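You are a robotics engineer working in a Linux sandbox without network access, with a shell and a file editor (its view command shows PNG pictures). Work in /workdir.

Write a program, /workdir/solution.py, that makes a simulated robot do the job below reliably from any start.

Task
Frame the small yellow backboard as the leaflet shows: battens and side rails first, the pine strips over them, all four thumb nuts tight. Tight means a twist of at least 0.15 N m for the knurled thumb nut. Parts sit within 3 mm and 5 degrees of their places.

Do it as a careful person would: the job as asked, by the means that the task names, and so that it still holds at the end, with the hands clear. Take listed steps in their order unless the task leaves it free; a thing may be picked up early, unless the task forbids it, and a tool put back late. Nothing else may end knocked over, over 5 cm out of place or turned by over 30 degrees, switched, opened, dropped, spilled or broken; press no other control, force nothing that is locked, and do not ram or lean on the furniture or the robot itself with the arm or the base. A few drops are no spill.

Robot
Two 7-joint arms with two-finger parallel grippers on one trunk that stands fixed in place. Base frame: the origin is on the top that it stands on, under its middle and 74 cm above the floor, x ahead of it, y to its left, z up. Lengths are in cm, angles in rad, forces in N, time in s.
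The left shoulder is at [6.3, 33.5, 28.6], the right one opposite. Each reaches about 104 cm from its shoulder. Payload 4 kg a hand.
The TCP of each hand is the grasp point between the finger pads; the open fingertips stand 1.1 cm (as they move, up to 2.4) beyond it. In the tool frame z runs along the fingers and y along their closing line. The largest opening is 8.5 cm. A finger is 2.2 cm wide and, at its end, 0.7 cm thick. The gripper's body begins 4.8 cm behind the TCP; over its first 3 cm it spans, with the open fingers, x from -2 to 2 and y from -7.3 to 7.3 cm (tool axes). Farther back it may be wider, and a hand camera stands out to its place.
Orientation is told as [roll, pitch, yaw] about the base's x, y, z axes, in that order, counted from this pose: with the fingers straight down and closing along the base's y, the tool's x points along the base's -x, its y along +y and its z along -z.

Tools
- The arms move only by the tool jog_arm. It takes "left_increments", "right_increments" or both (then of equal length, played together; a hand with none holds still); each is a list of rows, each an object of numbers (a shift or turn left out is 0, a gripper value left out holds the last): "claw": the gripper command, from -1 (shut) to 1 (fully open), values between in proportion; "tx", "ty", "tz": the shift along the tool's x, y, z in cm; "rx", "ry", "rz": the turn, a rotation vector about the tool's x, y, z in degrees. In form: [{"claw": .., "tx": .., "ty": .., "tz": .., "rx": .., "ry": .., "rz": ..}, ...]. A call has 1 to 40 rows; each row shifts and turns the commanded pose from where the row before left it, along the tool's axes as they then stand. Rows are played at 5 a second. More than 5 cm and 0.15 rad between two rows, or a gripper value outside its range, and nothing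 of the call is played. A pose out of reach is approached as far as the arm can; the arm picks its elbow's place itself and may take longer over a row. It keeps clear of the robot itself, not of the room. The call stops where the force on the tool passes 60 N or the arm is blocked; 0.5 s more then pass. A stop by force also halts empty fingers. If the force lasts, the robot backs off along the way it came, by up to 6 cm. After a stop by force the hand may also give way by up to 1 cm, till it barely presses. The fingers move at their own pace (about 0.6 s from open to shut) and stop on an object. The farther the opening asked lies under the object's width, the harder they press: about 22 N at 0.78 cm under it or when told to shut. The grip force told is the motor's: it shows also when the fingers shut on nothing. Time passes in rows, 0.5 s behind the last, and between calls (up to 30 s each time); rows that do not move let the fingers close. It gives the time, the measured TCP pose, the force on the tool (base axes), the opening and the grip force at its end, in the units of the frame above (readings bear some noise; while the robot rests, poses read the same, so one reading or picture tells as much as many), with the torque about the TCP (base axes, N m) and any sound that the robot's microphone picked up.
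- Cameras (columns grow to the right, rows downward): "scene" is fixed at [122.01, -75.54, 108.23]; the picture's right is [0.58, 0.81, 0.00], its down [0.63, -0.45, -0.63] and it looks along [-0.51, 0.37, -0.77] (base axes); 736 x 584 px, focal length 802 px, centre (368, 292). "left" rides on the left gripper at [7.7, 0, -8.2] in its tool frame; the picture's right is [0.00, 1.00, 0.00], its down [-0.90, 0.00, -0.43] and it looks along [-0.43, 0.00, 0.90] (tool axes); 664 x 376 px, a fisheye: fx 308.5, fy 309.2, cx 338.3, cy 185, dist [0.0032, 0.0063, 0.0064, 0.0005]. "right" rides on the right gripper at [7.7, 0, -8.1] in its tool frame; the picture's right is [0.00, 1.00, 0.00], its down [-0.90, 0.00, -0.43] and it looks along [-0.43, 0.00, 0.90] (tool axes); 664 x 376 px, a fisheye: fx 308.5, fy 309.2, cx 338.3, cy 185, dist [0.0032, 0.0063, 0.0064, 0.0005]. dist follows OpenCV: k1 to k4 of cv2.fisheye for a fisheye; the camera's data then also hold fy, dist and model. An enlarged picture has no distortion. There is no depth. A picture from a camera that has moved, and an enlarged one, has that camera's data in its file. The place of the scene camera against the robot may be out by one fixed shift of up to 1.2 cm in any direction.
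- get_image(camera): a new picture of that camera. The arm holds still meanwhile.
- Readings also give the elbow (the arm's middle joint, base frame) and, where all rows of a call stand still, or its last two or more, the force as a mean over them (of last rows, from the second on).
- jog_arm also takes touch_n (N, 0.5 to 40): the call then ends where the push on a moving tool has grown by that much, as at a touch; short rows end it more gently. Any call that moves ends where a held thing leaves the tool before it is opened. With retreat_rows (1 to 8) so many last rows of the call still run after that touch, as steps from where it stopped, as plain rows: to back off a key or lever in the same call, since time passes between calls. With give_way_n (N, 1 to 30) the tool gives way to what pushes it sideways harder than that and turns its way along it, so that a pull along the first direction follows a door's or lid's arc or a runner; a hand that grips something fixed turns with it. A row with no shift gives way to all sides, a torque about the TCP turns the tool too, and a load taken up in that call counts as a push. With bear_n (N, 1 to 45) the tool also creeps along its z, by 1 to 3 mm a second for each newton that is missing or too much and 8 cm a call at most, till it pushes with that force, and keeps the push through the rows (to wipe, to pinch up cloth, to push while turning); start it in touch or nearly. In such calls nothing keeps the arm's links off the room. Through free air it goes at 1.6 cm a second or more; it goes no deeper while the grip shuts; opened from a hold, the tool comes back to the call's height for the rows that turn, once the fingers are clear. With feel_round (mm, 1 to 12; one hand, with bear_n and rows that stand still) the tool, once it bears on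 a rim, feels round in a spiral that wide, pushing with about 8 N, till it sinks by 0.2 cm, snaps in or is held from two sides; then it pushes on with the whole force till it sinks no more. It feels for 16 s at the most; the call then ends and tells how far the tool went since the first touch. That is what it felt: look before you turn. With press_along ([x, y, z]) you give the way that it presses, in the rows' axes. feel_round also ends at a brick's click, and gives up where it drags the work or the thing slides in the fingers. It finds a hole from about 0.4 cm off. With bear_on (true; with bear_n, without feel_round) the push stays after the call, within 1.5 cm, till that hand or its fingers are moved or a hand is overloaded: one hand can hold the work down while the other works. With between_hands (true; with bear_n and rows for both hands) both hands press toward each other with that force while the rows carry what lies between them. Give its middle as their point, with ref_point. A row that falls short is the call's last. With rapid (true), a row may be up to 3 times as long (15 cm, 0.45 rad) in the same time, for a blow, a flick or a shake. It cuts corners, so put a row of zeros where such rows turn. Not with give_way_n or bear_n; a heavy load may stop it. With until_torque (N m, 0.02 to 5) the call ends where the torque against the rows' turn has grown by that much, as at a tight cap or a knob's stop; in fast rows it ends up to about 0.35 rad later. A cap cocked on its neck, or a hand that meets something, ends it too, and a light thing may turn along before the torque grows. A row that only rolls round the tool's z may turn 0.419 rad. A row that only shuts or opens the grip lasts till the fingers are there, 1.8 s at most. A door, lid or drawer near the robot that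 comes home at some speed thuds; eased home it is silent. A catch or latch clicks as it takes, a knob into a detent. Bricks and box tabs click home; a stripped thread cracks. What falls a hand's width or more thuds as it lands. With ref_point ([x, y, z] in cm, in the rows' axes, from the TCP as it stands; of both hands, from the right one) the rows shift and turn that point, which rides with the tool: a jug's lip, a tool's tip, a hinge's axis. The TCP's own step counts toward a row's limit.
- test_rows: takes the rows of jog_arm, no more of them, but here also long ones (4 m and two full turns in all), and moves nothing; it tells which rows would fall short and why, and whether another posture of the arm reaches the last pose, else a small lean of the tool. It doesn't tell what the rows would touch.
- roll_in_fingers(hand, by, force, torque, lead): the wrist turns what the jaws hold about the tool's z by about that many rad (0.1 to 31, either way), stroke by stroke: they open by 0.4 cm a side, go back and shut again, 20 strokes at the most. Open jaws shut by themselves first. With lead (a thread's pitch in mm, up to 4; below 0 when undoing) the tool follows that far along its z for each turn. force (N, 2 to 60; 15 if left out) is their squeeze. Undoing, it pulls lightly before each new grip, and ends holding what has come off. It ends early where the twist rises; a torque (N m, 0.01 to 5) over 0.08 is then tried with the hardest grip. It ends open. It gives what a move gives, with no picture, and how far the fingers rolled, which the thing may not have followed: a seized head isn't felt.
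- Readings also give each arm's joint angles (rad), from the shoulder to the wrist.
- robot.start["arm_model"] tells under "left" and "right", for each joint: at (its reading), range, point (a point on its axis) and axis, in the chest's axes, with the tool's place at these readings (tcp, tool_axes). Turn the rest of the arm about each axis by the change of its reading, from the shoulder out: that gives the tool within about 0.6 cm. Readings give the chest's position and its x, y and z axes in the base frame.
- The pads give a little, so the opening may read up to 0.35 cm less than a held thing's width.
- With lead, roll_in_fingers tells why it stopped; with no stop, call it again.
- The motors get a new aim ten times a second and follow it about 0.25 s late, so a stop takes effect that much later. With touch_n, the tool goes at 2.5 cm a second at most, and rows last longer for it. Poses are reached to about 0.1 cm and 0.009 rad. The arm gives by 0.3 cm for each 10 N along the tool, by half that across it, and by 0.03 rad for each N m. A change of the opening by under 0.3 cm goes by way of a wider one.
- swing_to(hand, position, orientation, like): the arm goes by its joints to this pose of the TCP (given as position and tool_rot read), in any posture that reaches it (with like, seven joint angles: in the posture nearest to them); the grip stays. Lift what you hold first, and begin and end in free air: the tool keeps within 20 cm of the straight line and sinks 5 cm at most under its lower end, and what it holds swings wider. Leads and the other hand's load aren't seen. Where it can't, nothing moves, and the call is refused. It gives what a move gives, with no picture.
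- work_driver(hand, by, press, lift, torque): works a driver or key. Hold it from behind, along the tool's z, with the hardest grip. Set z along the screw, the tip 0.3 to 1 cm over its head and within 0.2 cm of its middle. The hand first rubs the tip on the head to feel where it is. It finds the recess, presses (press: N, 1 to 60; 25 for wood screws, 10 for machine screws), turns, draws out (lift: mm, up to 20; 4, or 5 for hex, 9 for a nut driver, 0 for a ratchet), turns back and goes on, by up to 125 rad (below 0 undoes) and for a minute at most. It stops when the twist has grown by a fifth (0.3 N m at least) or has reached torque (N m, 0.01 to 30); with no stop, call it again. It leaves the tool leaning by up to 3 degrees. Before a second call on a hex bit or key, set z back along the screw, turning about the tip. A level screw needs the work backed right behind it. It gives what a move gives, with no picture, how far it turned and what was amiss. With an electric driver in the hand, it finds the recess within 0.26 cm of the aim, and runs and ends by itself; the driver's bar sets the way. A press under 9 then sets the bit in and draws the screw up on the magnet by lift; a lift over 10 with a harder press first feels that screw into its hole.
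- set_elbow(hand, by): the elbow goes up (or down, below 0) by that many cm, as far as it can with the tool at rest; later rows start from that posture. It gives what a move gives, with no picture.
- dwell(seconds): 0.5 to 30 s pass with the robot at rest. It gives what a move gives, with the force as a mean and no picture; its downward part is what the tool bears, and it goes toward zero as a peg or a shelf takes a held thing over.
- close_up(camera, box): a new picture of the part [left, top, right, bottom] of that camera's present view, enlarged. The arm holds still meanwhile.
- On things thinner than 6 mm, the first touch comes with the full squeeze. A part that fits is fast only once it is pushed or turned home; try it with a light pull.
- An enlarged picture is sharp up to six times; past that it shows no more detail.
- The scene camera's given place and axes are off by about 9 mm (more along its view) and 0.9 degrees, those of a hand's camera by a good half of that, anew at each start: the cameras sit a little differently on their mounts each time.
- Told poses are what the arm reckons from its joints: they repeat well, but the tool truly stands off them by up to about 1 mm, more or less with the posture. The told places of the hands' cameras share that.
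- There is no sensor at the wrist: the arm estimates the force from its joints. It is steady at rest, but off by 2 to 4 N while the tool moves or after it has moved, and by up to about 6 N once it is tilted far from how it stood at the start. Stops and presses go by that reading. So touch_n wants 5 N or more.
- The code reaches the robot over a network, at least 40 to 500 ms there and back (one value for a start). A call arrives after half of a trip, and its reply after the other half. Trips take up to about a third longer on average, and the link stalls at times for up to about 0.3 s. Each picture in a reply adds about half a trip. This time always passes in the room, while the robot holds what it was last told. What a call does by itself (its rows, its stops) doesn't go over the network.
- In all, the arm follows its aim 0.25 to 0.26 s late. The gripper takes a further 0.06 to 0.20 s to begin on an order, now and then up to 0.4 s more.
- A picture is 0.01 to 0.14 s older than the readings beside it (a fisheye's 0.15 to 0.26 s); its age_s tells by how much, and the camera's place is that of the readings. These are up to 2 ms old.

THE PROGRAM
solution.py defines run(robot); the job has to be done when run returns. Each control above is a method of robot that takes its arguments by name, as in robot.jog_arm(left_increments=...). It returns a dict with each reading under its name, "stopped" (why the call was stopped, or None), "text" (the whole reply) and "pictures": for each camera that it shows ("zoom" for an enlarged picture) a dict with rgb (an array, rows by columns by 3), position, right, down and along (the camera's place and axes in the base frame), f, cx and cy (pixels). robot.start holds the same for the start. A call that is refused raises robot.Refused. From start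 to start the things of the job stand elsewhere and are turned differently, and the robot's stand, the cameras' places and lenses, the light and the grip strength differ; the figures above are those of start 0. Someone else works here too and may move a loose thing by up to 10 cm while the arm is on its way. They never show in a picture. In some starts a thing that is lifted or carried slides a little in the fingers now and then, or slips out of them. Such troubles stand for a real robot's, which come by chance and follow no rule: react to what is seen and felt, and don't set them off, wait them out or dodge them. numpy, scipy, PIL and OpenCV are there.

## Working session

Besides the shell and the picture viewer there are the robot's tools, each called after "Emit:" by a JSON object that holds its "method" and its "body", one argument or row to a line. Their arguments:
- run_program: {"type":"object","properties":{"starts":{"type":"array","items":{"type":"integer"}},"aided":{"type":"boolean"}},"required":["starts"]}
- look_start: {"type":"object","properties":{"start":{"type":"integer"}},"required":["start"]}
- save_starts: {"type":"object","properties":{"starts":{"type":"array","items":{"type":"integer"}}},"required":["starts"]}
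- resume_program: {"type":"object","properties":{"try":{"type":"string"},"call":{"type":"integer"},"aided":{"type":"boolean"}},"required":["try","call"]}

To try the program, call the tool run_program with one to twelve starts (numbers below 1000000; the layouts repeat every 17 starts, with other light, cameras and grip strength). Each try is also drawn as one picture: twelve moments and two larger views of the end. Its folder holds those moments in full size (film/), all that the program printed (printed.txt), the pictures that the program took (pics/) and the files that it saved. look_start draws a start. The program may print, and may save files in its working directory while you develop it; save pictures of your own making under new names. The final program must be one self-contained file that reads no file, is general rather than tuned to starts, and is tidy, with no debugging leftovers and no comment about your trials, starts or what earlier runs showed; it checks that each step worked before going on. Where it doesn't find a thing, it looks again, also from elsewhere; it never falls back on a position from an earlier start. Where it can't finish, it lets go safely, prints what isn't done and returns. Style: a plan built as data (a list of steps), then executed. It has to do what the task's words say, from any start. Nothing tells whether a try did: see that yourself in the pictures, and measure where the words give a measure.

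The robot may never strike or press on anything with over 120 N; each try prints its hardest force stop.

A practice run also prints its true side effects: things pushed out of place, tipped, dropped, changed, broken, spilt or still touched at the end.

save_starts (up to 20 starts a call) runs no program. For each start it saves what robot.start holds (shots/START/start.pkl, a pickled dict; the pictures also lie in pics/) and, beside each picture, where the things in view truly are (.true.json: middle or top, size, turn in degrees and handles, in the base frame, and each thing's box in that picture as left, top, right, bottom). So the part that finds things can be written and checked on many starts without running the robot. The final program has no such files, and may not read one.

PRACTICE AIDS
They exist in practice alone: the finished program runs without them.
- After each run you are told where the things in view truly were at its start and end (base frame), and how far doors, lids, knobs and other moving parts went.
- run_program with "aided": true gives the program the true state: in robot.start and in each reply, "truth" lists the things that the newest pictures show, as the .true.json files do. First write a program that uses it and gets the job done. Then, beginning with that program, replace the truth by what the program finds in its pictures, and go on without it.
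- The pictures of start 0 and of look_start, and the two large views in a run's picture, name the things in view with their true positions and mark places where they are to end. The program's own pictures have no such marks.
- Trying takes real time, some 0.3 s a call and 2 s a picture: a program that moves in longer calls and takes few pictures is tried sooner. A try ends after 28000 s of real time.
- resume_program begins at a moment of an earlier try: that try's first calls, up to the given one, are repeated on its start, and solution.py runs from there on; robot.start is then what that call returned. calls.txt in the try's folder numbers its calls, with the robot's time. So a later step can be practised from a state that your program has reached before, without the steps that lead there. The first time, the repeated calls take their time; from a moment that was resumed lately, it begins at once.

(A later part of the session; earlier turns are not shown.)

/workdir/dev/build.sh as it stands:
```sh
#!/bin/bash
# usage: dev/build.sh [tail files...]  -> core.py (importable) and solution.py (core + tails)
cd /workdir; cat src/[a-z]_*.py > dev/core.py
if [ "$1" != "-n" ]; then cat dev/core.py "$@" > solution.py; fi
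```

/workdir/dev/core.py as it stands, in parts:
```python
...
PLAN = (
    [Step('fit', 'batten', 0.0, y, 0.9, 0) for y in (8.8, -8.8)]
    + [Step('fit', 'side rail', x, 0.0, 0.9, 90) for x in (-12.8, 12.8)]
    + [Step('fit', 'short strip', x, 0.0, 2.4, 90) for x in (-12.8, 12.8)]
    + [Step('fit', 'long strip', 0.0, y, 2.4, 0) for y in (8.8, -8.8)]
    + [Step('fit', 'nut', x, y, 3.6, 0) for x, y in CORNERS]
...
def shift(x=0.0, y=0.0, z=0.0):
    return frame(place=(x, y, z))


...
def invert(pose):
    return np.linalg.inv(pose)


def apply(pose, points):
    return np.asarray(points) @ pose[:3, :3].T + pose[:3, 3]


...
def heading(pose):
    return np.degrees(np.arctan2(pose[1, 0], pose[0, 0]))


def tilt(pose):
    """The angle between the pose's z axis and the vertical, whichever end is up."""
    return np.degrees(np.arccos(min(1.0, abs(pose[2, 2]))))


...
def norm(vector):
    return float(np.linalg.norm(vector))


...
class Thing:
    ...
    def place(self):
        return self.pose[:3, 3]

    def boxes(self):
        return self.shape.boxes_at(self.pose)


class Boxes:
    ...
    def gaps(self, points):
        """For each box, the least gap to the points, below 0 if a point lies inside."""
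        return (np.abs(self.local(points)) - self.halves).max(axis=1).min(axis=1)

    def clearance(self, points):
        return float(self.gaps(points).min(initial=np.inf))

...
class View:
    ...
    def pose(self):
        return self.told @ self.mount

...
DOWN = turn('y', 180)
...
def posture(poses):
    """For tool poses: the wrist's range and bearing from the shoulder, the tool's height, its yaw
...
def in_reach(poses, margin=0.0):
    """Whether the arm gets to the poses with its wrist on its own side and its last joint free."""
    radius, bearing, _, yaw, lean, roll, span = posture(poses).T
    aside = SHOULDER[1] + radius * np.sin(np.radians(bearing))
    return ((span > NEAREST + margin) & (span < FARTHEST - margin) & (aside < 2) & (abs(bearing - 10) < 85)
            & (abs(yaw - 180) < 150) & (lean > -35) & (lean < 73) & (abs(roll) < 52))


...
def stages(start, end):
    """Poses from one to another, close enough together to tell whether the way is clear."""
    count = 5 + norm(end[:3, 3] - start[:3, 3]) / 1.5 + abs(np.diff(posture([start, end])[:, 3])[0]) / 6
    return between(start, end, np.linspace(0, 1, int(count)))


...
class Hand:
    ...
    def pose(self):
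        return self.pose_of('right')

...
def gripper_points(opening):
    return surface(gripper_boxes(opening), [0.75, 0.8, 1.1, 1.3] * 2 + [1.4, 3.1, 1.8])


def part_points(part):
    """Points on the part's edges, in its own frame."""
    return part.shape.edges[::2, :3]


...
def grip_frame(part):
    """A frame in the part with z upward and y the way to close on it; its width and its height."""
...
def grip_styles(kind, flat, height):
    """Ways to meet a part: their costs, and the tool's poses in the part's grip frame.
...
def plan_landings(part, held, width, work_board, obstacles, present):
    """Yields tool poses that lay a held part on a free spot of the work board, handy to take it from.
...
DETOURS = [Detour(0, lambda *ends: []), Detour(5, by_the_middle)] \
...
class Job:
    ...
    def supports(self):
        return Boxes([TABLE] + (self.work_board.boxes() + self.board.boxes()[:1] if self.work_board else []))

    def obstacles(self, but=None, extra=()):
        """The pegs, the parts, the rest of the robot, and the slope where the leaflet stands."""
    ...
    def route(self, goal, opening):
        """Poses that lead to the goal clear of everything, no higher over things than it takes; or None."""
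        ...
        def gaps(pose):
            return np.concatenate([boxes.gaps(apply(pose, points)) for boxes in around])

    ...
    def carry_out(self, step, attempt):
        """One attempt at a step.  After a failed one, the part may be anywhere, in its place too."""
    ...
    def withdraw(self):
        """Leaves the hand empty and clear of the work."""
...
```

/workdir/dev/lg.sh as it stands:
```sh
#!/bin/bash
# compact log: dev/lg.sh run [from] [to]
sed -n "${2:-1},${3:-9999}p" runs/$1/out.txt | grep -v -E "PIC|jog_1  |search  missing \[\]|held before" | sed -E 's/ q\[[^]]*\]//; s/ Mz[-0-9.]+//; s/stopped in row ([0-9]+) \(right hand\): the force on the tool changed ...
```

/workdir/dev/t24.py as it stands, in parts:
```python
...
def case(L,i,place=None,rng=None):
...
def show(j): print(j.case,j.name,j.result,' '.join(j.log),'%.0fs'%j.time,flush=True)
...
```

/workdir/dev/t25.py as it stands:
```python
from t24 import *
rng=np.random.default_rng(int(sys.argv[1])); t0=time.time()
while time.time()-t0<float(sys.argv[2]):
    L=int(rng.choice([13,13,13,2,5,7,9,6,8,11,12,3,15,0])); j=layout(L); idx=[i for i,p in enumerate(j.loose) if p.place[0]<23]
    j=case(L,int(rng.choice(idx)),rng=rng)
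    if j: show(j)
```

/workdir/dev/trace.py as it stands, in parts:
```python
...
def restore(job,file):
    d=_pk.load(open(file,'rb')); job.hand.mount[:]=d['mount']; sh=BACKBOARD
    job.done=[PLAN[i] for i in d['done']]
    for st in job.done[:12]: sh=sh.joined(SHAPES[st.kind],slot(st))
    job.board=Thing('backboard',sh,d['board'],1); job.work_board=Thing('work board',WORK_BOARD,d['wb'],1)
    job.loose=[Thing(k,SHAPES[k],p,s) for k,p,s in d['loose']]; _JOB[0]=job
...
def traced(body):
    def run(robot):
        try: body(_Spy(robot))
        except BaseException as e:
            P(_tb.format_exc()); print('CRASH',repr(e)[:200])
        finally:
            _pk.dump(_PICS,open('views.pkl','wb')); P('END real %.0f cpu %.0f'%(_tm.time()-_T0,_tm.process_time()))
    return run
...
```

```bash
cd /workdir/dev && python3 - <<'E'
from t24 import *
j=case(13,6,(-1.1,-15.8,165.8)); h=j.hand; show(j)
print(h.pose[:3,3].round(1),posture(h.pose).round(0))
ob=j.obstacles(extra=j.board.boxes()[:1])
Ls=list(plan_landings(j.part,j.held,j.width,j.work_board,ob,h.pose)); print(len(Ls))
print(collections.Counter(int(round(heading(p@DOWN)))%360 for p in Ls))
pts=np.vstack([gripper_points(2.4)[::2],apply(j.held,part_points(j.part))])
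o=j.obstacles()
for g in Ls[:1]:
  print('goal')
  for T in stages(shift(z=3)@h.pose,shift(z=h.pose[2,3]+3-g[2,3])@g)[::2]:
    gp=o.gaps(apply(T,pts)); i=gp.argmin(); print(T[:3,3].round(1),posture(T)[0].round(0),in_reach(T)[0],'%.2f'%gp[i],invert(np.r_[o.into[i],[[0,0,0,1]]])[:3,3].round(1))
print([bool(j.route(shift(z=2.5)@g,None)) for g in Ls[::3]])
for c in [(13, 8, (14.0, -35.4, -106.6)),(12, 8, (11.6, -27.5, 98.7)),(13, 8, (12.9, -27.2, -118.3)),(13, 8, (15.1, -32.0, -108.5)),(11, 8, (11.3, -22.7, 188.5))]:
    j=case(*c); p=[q for q in j.loose if norm(q.place[:2]-c[2][:2])<.5][0]; print(c,p.place.round(1),'T%.0f'%tilt(p.pose))
    base,width,height=grip_frame(p); st,costs,poses,_=grip_styles('nut',tilt(p.pose)<15,height); poses=base@poses; ok=in_reach(poses); print(' in reach',ok.sum())
    o=j.obstacles(p); s=j.supports()
    r=[(round(o.clearance(apply(T,gripper_points(3.3))),2),round(s.clearance(apply(T,gripper_points(3.3))),2),tuple(np.round(y,1).tolist()),posture(T)[0].round(0)[[3,4,6]].tolist()) for T,y in zip(poses[ok],np.array(st)[ok])]
    print(sorted(r,reverse=True)[:3])
E
```

```text
(13, 6, (-1.1, -15.8, 165.8)) long strip FAIL there is no room to lay the long strip down in take>set_down c4.9 2s
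[  1.8 -16.5   6.8] [[ 24.  24.   7. 321.  60.   0.  25.]]
65
Counter({270: 40, 285: 12, 135: 5, 300: 4, 150: 3, 255: 1})
goal
[  1.8 -16.5   9.8] [ 24.  24.  10. 321.  60.   0.  24.] False 2.12 [  6. -33.  16.]
[  3.5 -16.1   9.8] [ 25.  20.  10. 321.  60.  -0.  25.] False 2.41 [  6. -33.  16.]
[  5.4 -15.6   9.8] [ 25.  16.  10. 321.  60.  -0.  25.] True 2.85 [  6. -33.  16.]
[  7.3 -15.2   9.8] [ 26.  13.  10. 321.  60.  -0.  26.] True 2.39 [-0.  0. 20.]
[  9.4 -14.9   9.8] [ 27.   9.  10. 320.  60.  -0.  27.] True 0.94 [-0.  0. 20.]
[ 11.6 -14.7   9.8] [ 28.   6.  10. 319.  60.  -0.  28.] True -0.74 [-0.  0. 20.]
[ 13.9 -14.5   9.8] [ 29.   3.  10. 318.  60.  -0.  29.] True -0.06 [-0.  0. 20.]
[ 16.3 -14.4   9.8] [ 30.   0.  10. 316.  60.  -0.  30.] True 0.71 [ 0.  0. 20.]
[ 18.9 -14.4   9.8] [ 31.  -2.  10. 315.  60.  -0.  31.] True 2.26 [-0.  0. 20.]
[ 21.5 -14.5   9.8] [ 32.  -5.  10. 313.  60.  -0.  32.] True 4.65 [-0.  0. 20.]
[ 24.2 -14.8   9.8] [ 34.  -7.  10. 311.  60.  -0.  34.] True 5.27 [ 39.2 -12.5   4.2]
[ 27.  -15.1   9.8] [ 35.  -9.  10. 309.  60.  -0.  35.] True 4.12 [ 39.2 -21.3   3.9]
[False, False, False, False, False, False, False, False, False, False, False, False, False, False, False, False, False, False, False, False, False, False]
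(13, 8, (14.0, -35.4, -106.6)) [ 14.  -35.4   0.6] T0
 in reach 0
[]
(12, 8, (11.6, -27.5, 98.7)) [ 11.6 -27.5   0.8] T20
 in reach 130
[(2.0, -1.41, (-0.6, 60.0, 0.0, 50.0, 0.0), [39.0, 56.0, 39.0]), (1.95, -1.31, (-0.6, 60.0, 0.0, 40.0, 0.0), [34.0, 47.0, 35.0]), (1.92, -1.16, (-0.6, 60.0, 0.0, 30.0, 0.0), [33.0, 38.0, 31.0])]
(13, 8, (12.9, -27.2, -118.3)) [ 12.9 -27.2   1.5] T0
 in reach 0
[]
(13, 8, (15.1, -32.0, -108.5)) [ 15.1 -32.    1.5] T0
 in reach 0
[]
(11, 8, (11.3, -22.7, 188.5)) [ 11.3 -22.7   0.6] T0
 in reach 7
[(3.93, -0.33, (-0.8, 240.0, 0.0, -30.0, 0.0), [179.0, -30.0, 27.0]), (3.77, -0.33, (-0.8, 225.0, 0.0, -30.0, 0.0), [172.0, -30.0, 27.0]), (3.71, -0.33, (-0.8, 255.0, 0.0, -30.0, 0.0), [185.0, -30.0, 27.0])]
```

```bash
cd /workdir
cat > dev/x5.py <<'E'
def _body(robot):
    job=Job(robot); restore(job,'/workdir/runs/031_start336/state194.pkl')
    job.carry_out(PLAN[6],1)
    job.withdraw(); print('done',len(job.done))
run=traced(_body)
E
dev/build.sh dev/trace.py dev/x5.py; grep -h -E "^ !!|Traceback" runs/031_*/out.txt | sort | uniq -c
```

```text
      1  !! carry_out the fingers met something on the way to the batten
      1  !! carry_out the fingers missed the long strip
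      5  !! carry_out the part slipped out of the fingers
      9  !! carry_out there is no clear way for the hand
      2  !! line_up the part slipped out of the fingers
      1  !! pick the fingers met something on the way to the batten
      1  !! pick the fingers missed the long strip
      2  !! pick the part slipped out of the fingers
      2  !! pick there is no clear way for the hand
      1  !! set_down the part slipped out of the fingers
     14  !! set_down there is no clear way for the hand
```

Emit:
{"method": "resume_program", "body": {
  "try": "031_start336",
  "call": 194,
  "aided": true
}}

```text
start 336: the program ran to its end; ended at 437 s after 77 calls; force stops 0; side effects: none; picture: runs/032_start336/film.png
truly, at the start (base frame, cm): small yellow backboard middle [52.0, -12.5, 3.4], turned 0.0 degrees; yellow frame batten middle [33.0, -17.0, 1.8], turned 90.0 degrees; yellow frame batten middle [70.4, -35.2, 0.9], turned 178.0 degrees; brown side rail middle [27.5, -17.0, 1.8], turned 90.0 degrees; brown side rail middle [74.8, -10.1, 1.8], turned 93.0 degrees; short pine cover strip middle [22.0, -17.0, 1.5], turned 90.0 degrees; short pine cover strip middle [81.4, -8.9, 1.5], turned -102.0 degrees; long pine cover strip middle [7.6, -17.7, 1.3], turned 175.0 degrees; long pine cover strip middle [87.5, -17.0, 1.5], turned 90.0 degrees; knurled thumb nut middle [22.2, -29.8, 1.5], turned -110.0 degrees; knurled thumb nut middle [44.5, -32.1, 1.5], turned -5.0 degrees; knurled thumb nut middle [68.5, -29.5, 1.5], turned -87.0 degrees; knurled thumb nut middle [73.6, -21.0, 1.5], turned 74.0 degrees; picture frame leaflet middle [42.2, 14.3, 13.3], turned -3.0 degrees; frame work board middle [52.0, -17.0, 0.5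], turned 0.0 degrees
truly, at the end (base frame, cm): small yellow backboard middle [52.0, -12.5, 3.4], turned 0.0 degrees; yellow frame batten middle [52.0, -3.7, 2.7], turned 180.0 degrees; yellow frame batten middle [51.9, -21.4, 2.7], turned 180.0 degrees; brown side rail middle [39.2, -12.5, 2.7], turned -90.0 degrees; brown side rail middle [64.8, -12.6, 2.7], turned 90.0 degrees; short pine cover strip middle [39.2, -12.5, 4.2], turned 90.0 degrees; short pine cover strip middle [64.8, -12.6, 4.2], turned -90.0 degrees; long pine cover strip middle [52.0, -3.7, 4.2], turned 0.0 degrees; long pine cover strip middle [87.5, -17.0, 1.5], turned 90.0 degrees; knurled thumb nut middle [22.2, -29.8, 1.5], turned -110.0 degrees; knurled thumb nut middle [44.5, -32.1, 1.5], turned -5.0 degrees; knurled thumb nut middle [68.5, -29.5, 1.5], turned -87.0 degrees; knurled thumb nut middle [73.6, -21.0, 1.5], turned 74.0 degrees; frame work board middle [52.0, -17.0, 0.5], turned 0.0 degrees; picture frame leaflet middle [42.2, 14.3, 13.3], turned -3.0 degrees
done 6
```

```bash
cd /workdir && W=170 dev/lg.sh 032_start336 | grep -A32 "way clear" | head -50; echo; W=200 dev/lg.sh 031_start336 | grep -B7 "pick there is no clear"
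```

```text
 way clear
 grasp long strip[1.65,-11.51,1.06] h171.2 T3 s0.80 -> c4.4 [2.57,-11.72,3.13] yaw353.5 l47.9 r3.0 d26 o4.2 skew0 x-0.9
#36 jog_32  [10.57,-13.44,12.3] yaw354.2 l47.6 r3.6 d31 F[0.,2.,-1.] o8.53 t374 
 recheck long strip[1.77,-11.47,1.07] h171.1 T2 s0.96
 grasp long strip[1.77,-11.47,1.07] h171.1 T2 s0.96 -> c4.0 [2.69,-11.64,3.15] yaw352.1 l47.7 r1.3 d26 o4.2 skew0 x-0.9
#40 jog_4  [2.66,-11.68,6.15] yaw352.1 l47.8 r1.2 d26 F[-1.,0.,-1.] o4.20 t377 
#41 jog_8 {'touch_n': 9.0} [2.65,-11.61,3.16] yaw352.1 l47.8 r1.3 d26 F[-1.,2.,-2.] o4.20 t379 
#42 jog_2  [2.66,-11.6,3.16] yaw352.1 l47.8 r1.3 d26 F[-1.,1.,-2.] o2.39 t380 
#43 jog_8  [2.66,-11.64,4.72] yaw352.1 l47.7 r1.3 d26 F[-1.,0.,-2.] o2.39 t382 
#44 jog_6  [2.67,-11.65,7.64] yaw352.1 l47.7 r1.3 d26 F[-2.,0.,-2.] o2.39 t384 
 held [-0.98,0.,2.17] rot[0.,-49.1,0.] s0.93 handy=False
 way clear
#48 jog_15  [24.57,-11.71,6.18] yaw314.6 l49.0 r-0.3 d35 F[-1.,1.,0.] o2.39 t389 
#49 jog_8 {'touch_n': 6.0} [24.58,-11.73,3.73] yaw315.2 l49.2 r0.4 d36 F[-2.,1.,-1.] o2.39 t391 
#50 jog_2  [24.63,-11.77,3.72] yaw315.2 l49.2 r0.4 d36 F[-1.,1.,-1.] o3.89 t392 
#51 jog_6  [26.16,-13.35,7.72] yaw315.2 l49.1 r0.4 d37 F[-1.,2.,-2.] o3.89 t394 
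 set down long strip[23.88,-11.01,1.5] h134.9 T0 s0.96
 grasp long strip[23.88,-11.01,1.5] h134.9 T0 s0.96 -> c0.1 [23.88,-11.01,3.55] yaw314.9 l-0.0 r0.0 d29 o4.2 skew0 x0.0
#53 jog_9  [23.93,-11.04,16.58] yaw315.1 l0.1 r0.2 d34 F[0.,1.,-2.] o8.53 t397 
 recheck long strip[23.88,-11.01,1.46] h135.0 T0 s0.92
 grasp long strip[23.88,-11.01,1.46] h135.0 T0 s0.92 -> c0.0 [23.88,-11.01,3.51] yaw315.0 l0.0 r0.0 d29 o4.2 skew0 x0.0
#57 set_ {'by': 15} [23.92,-11.03,16.56] yaw315.1 l0.1 r0.1 d34 F[-1.,1.,0.] o8.53 t400 
#58 jog_4  [23.81,-11.03,6.41] yaw315.0 l0.2 r-0.3 d30 F[-1.,1.,0.] o4.24 t401 
#59 jog_7 {'touch_n': 9.0} [23.95,-11.09,3.54] yaw314.9 l-0.1 r0.1 d29 F[-1.,0.,-1.] o4.24 t403 
#60 jog_2  [23.94,-11.09,3.54] yaw314.9 l-0.1 r0.2 d29 F[-1.,1.,0.] o2.39 t405 
#61 jog_8  [23.93,-11.03,5.04] yaw315.0 l-0.1 r0.2 d29 F[0.,1.,-2.] o2.39 t407 
#62 jog_2  [23.9,-11.,6.58] yaw314.9 l-0.1 r0.1 d30 F[-2.,1.,-2.] o2.39 t408 
 held [0.06,-0.03,2.1] rot[0.2,0.3,-0.1] s0.91 handy=True
 way clear
#65 set_ {'by': 15} [23.9,-11.05,6.55] yaw315.0 l-0.1 r0.2 d30 F[-2.,0.,0.] o2.39 t412 
#66 jog_22  [52.02,-7.42,9.53] yaw179.9 l-0.4 r0.5 d54 F[-2.,0.,-1.] o2.39 t417 
 held [0.07,0.03,2.04] rot[0.2,0.2,0.] s0.94 handy=True
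 line_up [51.9,-3.67,6.23] yaw179.8 l-0.2 r0.3 d55 vs board [51.92,-3.7,6.24]
#69 jog_11  [51.89,-3.7,7.62] yaw179.8 l-0.2 r0.1 d55 F[-1.,0.,0.] o2.39 t420 
#70 jog_13 {'touch_n': 15.0} [51.9,-3.67,6.24] yaw179.8 l0.2 r0.2 d55 F[-4.,0.,9.] o2.39 t424 
#71 jog_2  [51.91,-3.66,6.23] yaw179.8 l0.2 r0.2 d55 F[-1.,1.,0.] o3.89 t425 
#72 jog_4  [51.89,-3.68,9.85] yaw179.8 l0.3 r0.2 d56 F[-1.,0.,-1.] o3.89 t427 
#73 jog_7  [53.38,-12.57,26.63] yaw179.9 l-0.2 r0.1 d59 F[-1.,2.,-1.] o8.53 t429 
 overlook backboard[51.96,-12.55,1.86] h-0.2 T0 s0.74
 SIGHT long strip[52.05,-3.82,4.62] h-0.4 T2 s0.89 gap0.53 err[0.05,-0.07,0.36,-0.03,-0.02,0.]
#76 jog_14  [51.99,-26.,30.14] yaw89.9 l-0.2 r0.1 d57 F[0.,1.,-1.] o8.53 t433 
#77 swin {'position': [52, -26, 30], 'orientation': [0, 0, 1.5707963267948966], 'like': [0.15, 0.45, 0, 1.4, 0, 1.3, -1.7]} [51.98,-26.,29.99] yaw90.2 l0.1 r0.0 d57 F[-1.
END real 554 cpu 16

  nut[44.47,-32.08,1.44] h-0.5 T0 s0.85
  nut[22.2,-29.79,1.45] h7.1 T0 s0.85
 way clear
 grasp long strip[1.74,-11.44,1.05] h171.0 T3 s0.78 -> c4.0 [4.31,-11.58,3.62] yaw170.5 l-17.9 r6.5 d25 o3.6 skew2 x-1.7
#282 jog_19  [7.93,-10.53,15.81] yaw170.4 l-17.5 r6.6 d32 F[-2.,1.,-1.] o8.53 t454 
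 recheck long strip[1.77,-11.47,1.06] h171.0 T5 s0.79
 grasp long strip[1.77,-11.47,1.06] h171.0 T5 s0.79 -> c4.0 [2.68,-11.45,3.28] yaw347.4 l38.0 r-5.6 d26 o4.2 skew0 x-0.7
 !! pick there is no clear way for the hand
--
  nut[22.18,-29.81,1.41] h1.7 T0 s0.84
  nut[73.57,-20.99,1.45] h3.7 T0 s0.84
 way clear
 grasp long strip[1.89,-11.4,1.05] h170.7 T3 s0.80 -> c4.0 [4.46,-11.55,3.62] yaw170.2 l-17.9 r6.5 d25 o4.2 skew2 x-1.7
#471 jog_19  [7.93,-10.95,15.84] yaw170.1 l-17.9 r6.8 d31 F[-1.,1.,-1.] o8.53 t768 
 recheck long strip[1.78,-11.39,1.02] h170.7 T2 s0.83
 grasp long strip[1.78,-11.39,1.02] h170.7 T2 s0.83 -> c4.4 [2.72,-11.51,3.09] yaw349.6 l48.0 r-1.4 d27 o4.2 skew0 x-0.9
 !! pick there is no clear way for the hand
```

```bash
cd /workdir && dev/build.sh && awk 'length>120' solution.py | wc -l && cp solution.py dev/final_v3.py && diff dev/final_v2.py solution.py
```

```text
0
960a961
> Detour = namedtuple('Detour', 'cost through')
1166c1167
<     for room in (2.8, 2.0, 1.2):
---
>     for room in (2.8, 2.0, 1.2, 0.7):
1173a1175,1187
> def by_the_middle(*ends):
>     """Over the middle of the table, where there is room to turn a held bar."""
>     return [frame(pose[:3, :3], (55, -20, pose[2, 3])) for pose in ends]
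> 
> 
> def bulging(x, y):
>     return lambda *ends: [shift(x, y) @ between(*ends, [0.5])[0]]
> 
> 
> DETOURS = [Detour(0, lambda *ends: []), Detour(5, by_the_middle)] \
>     + [Detour(30, bulging(x, y)) for x, y in ((0, -7), (0, 7), (7, 0), (-7, 0))]
> 
> 
1263d1276
< MIDDLE = (55, -20)  # where there is room to turn a held bar
1499c1512
<         """Poses that lead to the goal clear of everything, no higher over things than it takes."""
---
>         """Poses that lead to the goal clear of everything, no higher over things than it takes; or None."""
1518c1531,1532
<         for rise, round_about in sorted(itertools.product((0, 1.5, 3, 4.5, 6, 8, 11, 15, 20), (0, 5)), key=sum):
---
>         for rise, detour in sorted(itertools.product((0, 1.5, 3, 4.5, 6, 8, 11, 15, 20), DETOURS),
>                                    key=lambda way: way[0] + way[1].cost):
1522,1523c1536
<             if round_about:
<                 poses[1:1] = [frame(pose[:3, :3], (*MIDDLE, pose[2, 3])) for pose in poses]
---
>             poses[1:1] = detour.through(*poses)
1526c1539
<         raise Setback('there is no clear way for the hand')
---
>         return None
1531c1544,1547
<         hand.move(*self.route(goal, opening), opening=opening)
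---
>         poses = self.route(goal, opening)
>         if poses is None:
>             raise Setback('there is no clear way for the hand')
>         hand.move(*poses, opening=opening)
1751,1756c1767,1772
<         pose = next((pose for pose in itertools.islice(landings, 0, 200, 10)
<                      if hand.can_follow(shift(z=3) @ pose, pose)), None)
<         if pose is None:
<             raise Setback(f'there is no room to lay the {part.kind} down')
<         self.travel(shift(z=1.2 if part.kind == 'nut' else 2.5) @ pose)
<         self.let_down(pose)
---
>         over = shift(z=1.2 if part.kind == 'nut' else 2.5)
>         for pose in itertools.islice(landings, 0, 400, 10):
>             if self.route(over @ pose, None) and hand.can_follow(shift(z=3) @ pose, pose):
>                 self.travel(over @ pose)
>                 return self.let_down(pose)
>         raise Setback(f'there is no room to lay the {part.kind} down')
1895,1896c1911,1915
<         """Sets the held nut on its stud and turns it down."""
<         hand = self.hand
---
>         """Sets the held nut on its stud and turns it down.
> 
>         A nut that seems not to be on is turned back before it is lifted, lest it take the frame along.
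>         """
>         hand, rim = self.hand, engagement(step) - 0.15
1899,1900c1918,1919
<             hand.bear_down(5.0, 6)
<             if hand.pose[2, 3] - floor > engagement(step) - 0.15:
---
>             hand.bear_down(6.0, 14)
>             if hand.pose[2, 3] - floor > rim:
1902c1921
<             if 0.3 < hand.pose[2, 3] - floor < engagement(step) - 0.15:
---
>             if 0.15 < hand.pose[2, 3] - floor < rim:
1903a1923
>             hand.move(swing((hand.pose @ self.held)[:3, 3], 60) @ hand.pose)
```

Emit:
{"method": "run_program", "body": {
  "starts": [1026,1027,1028,1029,1030,1031,1032,1033]
}}

```text
start 1026: the program ran to its end; ended at 1375 s after 485 calls; force stops 0; side effects: none; picture: runs/033_start1026/film.png
truly, at the start (base frame, cm): small yellow backboard middle [52.0, -12.5, 3.4], turned 0.0 degrees; yellow frame batten middle [33.0, -17.0, 1.8], turned 90.0 degrees; yellow frame batten middle [71.0, -17.0, 1.8], turned 90.0 degrees; brown side rail middle [27.5, -17.0, 1.8], turned 90.0 degrees; brown side rail middle [76.6, -24.6, 1.8], turned -98.0 degrees; short pine cover strip middle [22.8, -20.1, 1.5], turned 96.0 degrees; short pine cover strip middle [82.0, -17.0, 1.5], turned 90.0 degrees; long pine cover strip middle [14.0, -9.1, 1.5], turned -102.0 degrees; long pine cover strip middle [98.5, -14.4, 0.6], turned 100.0 degrees; knurled thumb nut middle [43.6, -30.8, 1.5], turned 104.0 degrees; knurled thumb nut middle [36.7, -35.7, 0.6], turned 128.0 degrees; knurled thumb nut middle [69.1, -36.0, 0.6], turned 5.0 degrees; knurled thumb nut middle [54.8, -32.1, 1.5], turned 161.0 degrees; picture frame leaflet middle [58.9, 14.4, 13.3], turned -6.0 degrees; frame work board middle [52.0, -17.0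, 0.5], turned 0.0 degrees
truly, at the end (base frame, cm): small yellow backboard middle [51.9, -12.5, 3.4], turned 0.0 degrees; yellow frame batten middle [51.9, -21.4, 2.7], turned 0.0 degrees; yellow frame batten middle [52.0, -3.7, 2.7], turned 180.0 degrees; brown side rail middle [39.1, -12.5, 2.7], turned -90.0 degrees; brown side rail middle [64.7, -12.6, 2.7], turned -90.0 degrees; short pine cover strip middle [39.1, -12.5, 4.2], turned 90.0 degrees; short pine cover strip middle [64.7, -12.7, 4.2], turned 90.0 degrees; long pine cover strip middle [51.9, -3.7, 4.2], turned 180.0 degrees; long pine cover strip middle [51.9, -21.3, 4.2], turned 0.0 degrees; knurled thumb nut middle [39.1, -3.7, 5.4], turned 98.0 degrees; knurled thumb nut middle [39.0, -21.3, 5.4], turned 156.0 degrees; knurled thumb nut middle [64.6, -21.4, 5.4], turned -26.0 degrees; knurled thumb nut middle [64.7, -3.8, 5.4], turned 151.0 degrees; frame work board middle [52.0, -17.0, 0.5], turned 0.0 degrees
The backboard is framed and all four nuts are tight.

start 1027: the program ran to its end; ended at 1491 s after 532 calls; force stops 0; side effects: none; picture: runs/033_start1027/film.png
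truly, at the start (base frame, cm): small yellow backboard middle [52.0, -12.5, 3.4], turned 0.0 degrees; yellow frame batten middle [33.0, -17.0, 1.8], turned 90.0 degrees; yellow frame batten middle [71.0, -17.0, 1.8], turned 90.0 degrees; brown side rail middle [27.5, -17.0, 1.8], turned 90.0 degrees; brown side rail middle [76.5, -17.0, 1.8], turned 90.0 degrees; short pine cover strip middle [22.0, -17.0, 1.5], turned 90.0 degrees; short pine cover strip middle [83.3, -22.7, 1.5], turned 89.0 degrees; long pine cover strip middle [8.8, -13.1, 0.6], turned 85.0 degrees; long pine cover strip middle [92.5, -13.8, 1.4], turned 76.0 degrees; knurled thumb nut middle [46.6, -33.7, 1.1], turned -173.0 degrees; knurled thumb nut middle [41.8, -34.2, 1.2], turned -175.0 degrees; knurled thumb nut middle [67.6, -35.5, 0.6], turned -90.0 degrees; knurled thumb nut middle [62.5, -32.0, 1.5], turned -55.0 degrees; picture frame leaflet middle [57.4, 15.7, 13.3], turned -11.0 degrees; frame work board middle [52.0, -17.0, 0.5], turned 0.0 degrees
truly, at the end (base frame, cm): small yellow backboard middle [52.2, -12.0, 3.4], turned 0.0 degrees; yellow frame batten middle [52.2, -20.8, 2.7], turned 0.0 degrees; yellow frame batten middle [52.2, -3.2, 2.7], turned 180.0 degrees; brown side rail middle [39.5, -11.9, 2.7], turned -90.0 degrees; brown side rail middle [65.1, -12.0, 2.7], turned 90.0 degrees; short pine cover strip middle [39.4, -11.9, 4.2], turned 90.0 degrees; short pine cover strip middle [65.0, -11.9, 4.2], turned 90.0 degrees; long pine cover strip middle [52.3, -3.2, 4.2], turned 0.0 degrees; long pine cover strip middle [52.2, -20.7, 4.2], turned 0.0 degrees; knurled thumb nut middle [39.4, -20.7, 5.4], turned 92.0 degrees; knurled thumb nut middle [65.0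, -20.8, 5.4], turned -48.0 degrees; knurled thumb nut middle [65.0, -3.2, 5.4], turned -48.0 degrees; knurled thumb nut middle [39.4, -3.1, 5.4], turned 109.0 degrees; frame work board middle [52.0, -17.0, 0.5], turned 0.0 degrees
fit short strip: the part slipped out of the fingers
The backboard is framed and all four nuts are tight.

start 1028: the program ran to its end; ended at 1573 s after 517 calls; force stops 0; side effects: none; picture: runs/033_start1028/film.png
truly, at the start (base frame, cm): small yellow backboard middle [52.0, -12.5, 3.4], turned 0.0 degrees; yellow frame batten middle [33.0, -17.0, 1.8], turned 90.0 degrees; yellow frame batten middle [71.0, -17.0, 1.8], turned 90.0 degrees; brown side rail middle [27.5, -17.0, 1.8], turned 90.0 degrees; brown side rail middle [76.5, -17.0, 1.8], turned 90.0 degrees; short pine cover strip middle [23.0, -22.4, 1.5], turned -85.0 degrees; short pine cover strip middle [82.0, -17.0, 1.5], turned 90.0 degrees; long pine cover strip middle [15.2, -11.7, 1.5], turned 102.0 degrees; long pine cover strip middle [97.8, -22.2, 1.1], turned 125.0 degrees; knurled thumb nut middle [45.3, -26.0, 1.5], turned 34.0 degrees; knurled thumb nut middle [50.6, -30.3, 1.5], turned 37.0 degrees; knurled thumb nut middle [56.5, -29.6, 1.5], turned 109.0 degrees; knurled thumb nut middle [77.9, -32.4, 1.5], turned 6.0 degrees; picture frame leaflet middle [51.3, 16.5, 13.3], turned 6.0 degrees; frame work board middle [52.0, -17.0, 0.5], turned 0.0 degrees
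truly, at the end (base frame, cm): small yellow backboard middle [52.0, -12.5, 3.4], turned -1.0 degrees; yellow frame batten middle [51.9, -21.3, 2.7], turned -1.0 degrees; yellow frame batten middle [52.1, -3.7, 2.7], turned 179.0 degrees; brown side rail middle [39.2, -12.3, 2.7], turned -91.0 degrees; brown side rail middle [64.8, -12.6, 2.7], turned 89.0 degrees; short pine cover strip middle [39.2, -12.3, 4.2], turned -91.0 degrees; short pine cover strip middle [64.8, -12.7, 4.2], turned 89.0 degrees; long pine cover strip middle [52.2, -3.7, 4.2], turned 179.0 degrees; long pine cover strip middle [51.9, -21.2, 4.2], turned 179.0 degrees; knurled thumb nut middle [39.3, -3.5, 5.4], turned 101.0 degrees; knurled thumb nut middle [39.1, -21.1, 5.4], turned 18.0 degrees; knurled thumb nut middle [64.9, -3.9, 5.4], turned 93.0 degrees; knurled thumb nut middle [64.7, -21.5, 5.4], turned -25.0 degrees; frame work board middle [52.0, -17.0, 0.5], turned 0.0 degrees; picture frame leaflet middle [51.3, 16.5, 13.3], turned 6.0 degrees
fit short strip: the fingers met something on the way to the short strip
The backboard is framed and all four nuts are tight.

start 1029: the program ran to its end; ended at 1651 s after 579 calls; force stops 0; side effects: none; picture: runs/033_start1029/film.png
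truly, at the start (base frame, cm): small yellow backboard middle [52.0, -12.5, 3.4], turned 0.0 degrees; yellow frame batten middle [33.0, -17.0, 1.8], turned 90.0 degrees; yellow frame batten middle [71.0, -17.0, 1.8], turned 90.0 degrees; brown side rail middle [27.5, -17.0, 1.8], turned 90.0 degrees; brown side rail middle [76.8, -23.1, 1.8], turned -100.0 degrees; short pine cover strip middle [22.0, -17.0, 1.5], turned 90.0 degrees; short pine cover strip middle [82.0, -17.0, 1.5], turned 90.0 degrees; long pine cover strip middle [11.3, -14.9, 1.3], turned -100.0 degrees; long pine cover strip middle [93.0, -25.2, 1.4], turned 51.0 degrees; knurled thumb nut middle [46.7, -34.2, 1.2], turned -176.0 degrees; knurled thumb nut middle [27.7, -29.0, 1.5], turned -117.0 degrees; knurled thumb nut middle [70.9, -36.2, 0.6], turned 175.0 degrees; knurled thumb nut middle [62.9, -33.7, 1.1], turned 101.0 degrees; picture frame leaflet middle [44.9, 13.1, 13.3], turned 1.0 degrees; frame work board middle [52.0, -17.0, 0.5], turned 0.0 degrees
truly, at the end (base frame, cm): small yellow backboard middle [51.7, -12.5, 3.4], turned 1.0 degrees; yellow frame batten middle [51.8, -21.3, 2.7], turned 1.0 degrees; yellow frame batten middle [51.6, -3.7, 2.7], turned -179.0 degrees; brown side rail middle [38.9, -12.7, 2.7], turned -89.0 degrees; brown side rail middle [64.5, -12.4, 2.7], turned -89.0 degrees; short pine cover strip middle [38.9, -12.7, 4.2], turned 91.0 degrees; short pine cover strip middle [64.5, -12.4, 4.2], turned 91.0 degrees; long pine cover strip middle [51.6, -3.7, 4.2], turned -179.0 degrees; long pine cover strip middle [51.8, -21.3, 4.2], turned 0.0 degrees; knurled thumb nut middle [64.6, -21.2, 5.4], turned 147.0 degrees; knurled thumb nut middle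 [39.0, -21.4, 5.4], turned -145.0 degrees; knurled thumb nut middle [38.8, -3.8, 5.4], turned -140.0 degrees; knurled thumb nut middle [64.4, -3.6, 5.4], turned -17.0 degrees; frame work board middle [52.0, -17.0, 0.5], turned 0.0 degrees; picture frame leaflet middle [44.9, 13.1, 13.3], turned 1.0 degrees
fit nut: the part slipped out of the fingers
The backboard is framed and all four nuts are tight.

start 1030: the program ran to its end; ended at 1377 s after 463 calls; force stops 0; side effects: none; picture: runs/033_start1030/film.png
truly, at the start (base frame, cm): small yellow backboard middle [52.0, -12.5, 3.4], turned 0.0 degrees; yellow frame batten middle [33.0, -17.0, 1.8], turned 90.0 degrees; yellow frame batten middle [71.0, -17.0, 1.8], turned 90.0 degrees; brown side rail middle [27.5, -17.0, 1.8], turned 90.0 degrees; brown side rail middle [76.5, -17.0, 1.8], turned 90.0 degrees; short pine cover strip middle [21.4, -10.0, 1.5], turned 97.0 degrees; short pine cover strip middle [82.0, -17.0, 1.5], turned 90.0 degrees; long pine cover strip middle [16.5, -17.0, 1.5], turned 90.0 degrees; long pine cover strip middle [91.5, -11.7, 1.5], turned 68.0 degrees; knurled thumb nut middle [37.7, -27.4, 1.5], turned 120.0 degrees; knurled thumb nut middle [50.4, -32.5, 1.5], turned 131.0 degrees; knurled thumb nut middle [65.2, -31.2, 1.5], turned -27.0 degrees; knurled thumb nut middle [58.8, -35.9, 0.6], turned 157.0 degrees; picture frame leaflet middle [52.1, 13.8, 13.3], turned -5.0 degrees; frame work board middle [52.0, -17.0, 0.5], turned 0.0 degrees
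truly, at the end (base frame, cm): small yellow backboard middle [51.5, -12.3, 3.4], turned 0.0 degrees; yellow frame batten middle [51.5, -21.1, 2.7], turned 0.0 degrees; yellow frame batten middle [51.4, -3.5, 2.7], turned -180.0 degrees; brown side rail middle [38.7, -12.3, 2.7], turned -90.0 degrees; brown side rail middle [64.3, -12.2, 2.7], turned 90.0 degrees; short pine cover strip middle [38.6, -12.3, 4.2], turned 90.0 degrees; short pine cover strip middle [64.3, -12.2, 4.2], turned 90.0 degrees; long pine cover strip middle [51.4, -3.5, 4.2], turned 0.0 degrees; long pine cover strip middle [51.5, -21.0, 4.2], turned 0.0 degrees; knurled thumb nut middle [38.6, -3.5, 5.4], turned 74.0 degrees; knurled thumb nut middle [38.7, -21.1, 5.4], turned 107.0 degrees; knurled thumb nut middle [64.2, -3.4, 5.4], turned -35.0 degrees; knurled thumb nut middle [64.3, -21.0, 5.4], turned 154.0 degrees; frame work board middle [52.0, -17.0, 0.5], turned 0.0 degrees; picture frame leaflet middle [52.1, 13.8, 13.3], turned -5.0 degrees
The backboard is framed and all four nuts are tight.

start 1031: the program ran to its end; ended at 1443 s after 505 calls; force stops 0; side effects: none; picture: runs/033_start1031/film.png
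truly, at the start (base frame, cm): small yellow backboard middle [52.1, -14.8, 3.4], turned -179.0 degrees; yellow frame batten middle [33.0, -17.0, 1.8], turned 90.0 degrees; yellow frame batten middle [71.0, -17.0, 1.8], turned 90.0 degrees; brown side rail middle [27.5, -17.0, 1.8], turned 90.0 degrees; brown side rail middle [76.5, -17.0, 1.8], turned 90.0 degrees; short pine cover strip middle [22.0, -17.0, 1.5], turned 90.0 degrees; short pine cover strip middle [85.6, -21.6, 1.5], turned 93.0 degrees; long pine cover strip middle [16.5, -17.0, 1.5], turned 90.0 degrees; long pine cover strip middle [90.5, -16.1, 1.5], turned -89.0 degrees; knurled thumb nut middle [11.3, -18.0, 1.1], turned 180.0 degrees; knurled thumb nut middle [46.9, -35.8, 0.6], turned 70.0 degrees; knurled thumb nut middle [56.6, -36.2, 0.6], turned 90.0 degrees; knurled thumb nut middle [63.7, -31.4, 1.5], turned -3.0 degrees; picture frame leaflet middle [50.5, 16.3, 13.3], turned -2.0 degrees; frame work board middle [52.0, -17.0, 0.5], turned 0.0 degrees
truly, at the end (base frame, cm): small yellow backboard middle [52.1, -14.9, 3.4], turned -180.0 degrees; yellow frame batten middle [52.2, -23.7, 2.7], turned 0.0 degrees; yellow frame batten middle [52.1, -6.2, 2.7], turned -180.0 degrees; brown side rail middle [39.3, -15.0, 2.7], turned -90.0 degrees; brown side rail middle [65.0, -15.0, 2.7], turned 90.0 degrees; short pine cover strip middle [39.3, -15.0, 4.2], turned 90.0 degrees; short pine cover strip middle [64.9, -14.9, 4.2], turned -90.0 degrees; long pine cover strip middle [52.1, -6.2, 4.2], turned 0.0 degrees; long pine cover strip middle [52.1, -23.7, 4.2], turned 180.0 degrees; knurled thumb nut middle [64.9, -23.7, 5.4], turned -113.0 degrees; knurled thumb nut middle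 [39.3, -6.2, 5.4], turned 113.0 degrees; knurled thumb nut middle [39.3, -23.8, 5.4], turned 79.0 degrees; knurled thumb nut middle [64.9, -6.1, 5.4], turned -21.0 degrees; frame work board middle [52.0, -17.0, 0.5], turned 0.0 degrees; picture frame leaflet middle [50.5, 16.3, 13.3], turned -2.0 degrees
The backboard is framed and all four nuts are tight.

start 1032: the program ran to its end; ended at 1414 s after 481 calls; force stops 0; side effects: none; picture: runs/033_start1032/film.png
truly, at the start (base frame, cm): small yellow backboard middle [55.7, -14.1, 3.4], turned -92.0 degrees; yellow frame batten middle [33.0, -17.0, 1.8], turned 90.0 degrees; yellow frame batten middle [71.0, -17.0, 1.8], turned 90.0 degrees; brown side rail middle [27.5, -17.0, 1.8], turned 90.0 degrees; brown side rail middle [76.5, -17.0, 1.8], turned 90.0 degrees; short pine cover strip middle [21.6, -7.0, 1.5], turned 93.0 degrees; short pine cover strip middle [82.0, -17.0, 1.5], turned 90.0 degrees; long pine cover strip middle [16.5, -17.0, 1.5], turned 90.0 degrees; long pine cover strip middle [90.4, -18.7, 1.5], turned 76.0 degrees; knurled thumb nut middle [12.1, -18.0, 1.5], turned 92.0 degrees; knurled thumb nut middle [39.8, -35.6, 0.6], turned 179.0 degrees; knurled thumb nut middle [66.2, -34.4, 0.6], turned 166.0 degrees; knurled thumb nut middle [61.9, -31.2, 1.5], turned -179.0 degrees; picture frame leaflet middle [54.5, 16.7, 13.3], turned 14.0 degrees; frame work board middle [52.0, -17.0, 0.5], turned 0.0 degrees
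truly, at the end (base frame, cm): small yellow backboard middle [55.3, -14.0, 3.4], turned -92.0 degrees; yellow frame batten middle [46.6, -13.7, 2.7], turned 88.0 degrees; yellow frame batten middle [64.1, -14.3, 2.7], turned 88.0 degrees; brown side rail middle [55.8, -1.2, 2.7], turned -2.0 degrees; brown side rail middle [55.0, -26.8, 2.7], turned 178.0 degrees; short pine cover strip middle [55.0, -26.8, 4.2], turned -2.0 degrees; short pine cover strip middle [55.8, -1.2, 4.2], turned 178.0 degrees; long pine cover strip middle [46.5, -13.7, 4.2], turned -92.0 degrees; long pine cover strip middle [64.1, -14.2, 4.2], turned -92.0 degrees; knurled thumb nut middle [64.5, -1.5, 5.4], turned 29.0 degrees; knurled thumb nut middle [46.1, -26.5, 5.4], turned -116.0 degrees; knurled thumb nut middle [63.7, -27.1, 5.4], turned -157.0 degrees; knurled thumb nut middle [47.0, -0.9, 5.4], turned -102.0 degrees; frame work board middle [52.0, -17.0, 0.5], turned 0.0 degrees
The backboard is framed and all four nuts are tight.

start 1033: the program ran to its end; ended at 1406 s after 500 calls; force stops 0; side effects: none; picture: runs/033_start1033/film.png
truly, at the start (base frame, cm): small yellow backboard middle [52.0, -12.5, 3.4], turned 0.0 degrees; yellow frame batten middle [33.0, -17.0, 1.8], turned 90.0 degrees; yellow frame batten middle [70.4, -35.2, 0.9], turned 178.0 degrees; brown side rail middle [27.5, -17.0, 1.8], turned 90.0 degrees; brown side rail middle [74.8, -10.1, 1.8], turned 93.0 degrees; short pine cover strip middle [22.0, -17.0, 1.5], turned 90.0 degrees; short pine cover strip middle [81.4, -8.9, 1.5], turned -102.0 degrees; long pine cover strip middle [7.6, -17.7, 1.3], turned 175.0 degrees; long pine cover strip middle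 [87.5, -17.0, 1.5], turned 90.0 degrees; knurled thumb nut middle [22.2, -29.8, 1.5], turned -110.0 degrees; knurled thumb nut middle [44.5, -32.1, 1.5], turned -5.0 degrees; knurled thumb nut middle [68.5, -29.5, 1.5], turned -87.0 degrees; knurled thumb nut middle [73.6, -21.0, 1.5], turned 74.0 degrees; picture frame leaflet middle [42.2, 14.3, 13.3], turned -3.0 degrees; frame work board middle [52.0, -17.0, 0.5], turned 0.0 degrees
truly, at the end (base frame, cm): small yellow backboard middle [51.8, -12.5, 3.4], turned -1.0 degrees; yellow frame batten middle [51.9, -3.7, 2.7], turned 180.0 degrees; yellow frame batten middle [51.7, -21.4, 2.7], turned 179.0 degrees; brown side rail middle [39.0, -12.4, 2.7], turned -91.0 degrees; brown side rail middle [64.6, -12.7, 2.7], turned 89.0 degrees; short pine cover strip middle [38.9, -12.4, 4.2], turned 89.0 degrees; short pine cover strip middle [64.6, -12.7, 4.2], turned -91.0 degrees; long pine cover strip middle [51.9, -3.7, 4.2], turned -1.0 degrees; long pine cover strip middle [51.7, -21.3, 4.2], turned -1.0 degrees; knurled thumb nut middle [64.5, -21.5, 5.4], turned -135.0 degrees; knurled thumb nut middle [39.1, -3.6, 5.4], turned -15.0 degrees; knurled thumb nut middle [38.9, -21.2, 5.4], turned -110.0 degrees; knurled thumb nut middle [64.7, -3.9, 5.4], turned 60.0 degrees; frame work board middle [52.0, -17.0, 0.5], turned 0.0 degrees; picture frame leaflet middle [42.2, 14.3, 13.3], turned -3.0 degrees
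The backboard is framed and all four nuts are tight.
```

```bash
cd /workdir; cmp solution.py dev/final_v3.py && echo same; wc -l solution.py; ls
```

```text
same
1998 solution.py
dev
out.txt
pics
runs
shots
solution.py
src
start0
```

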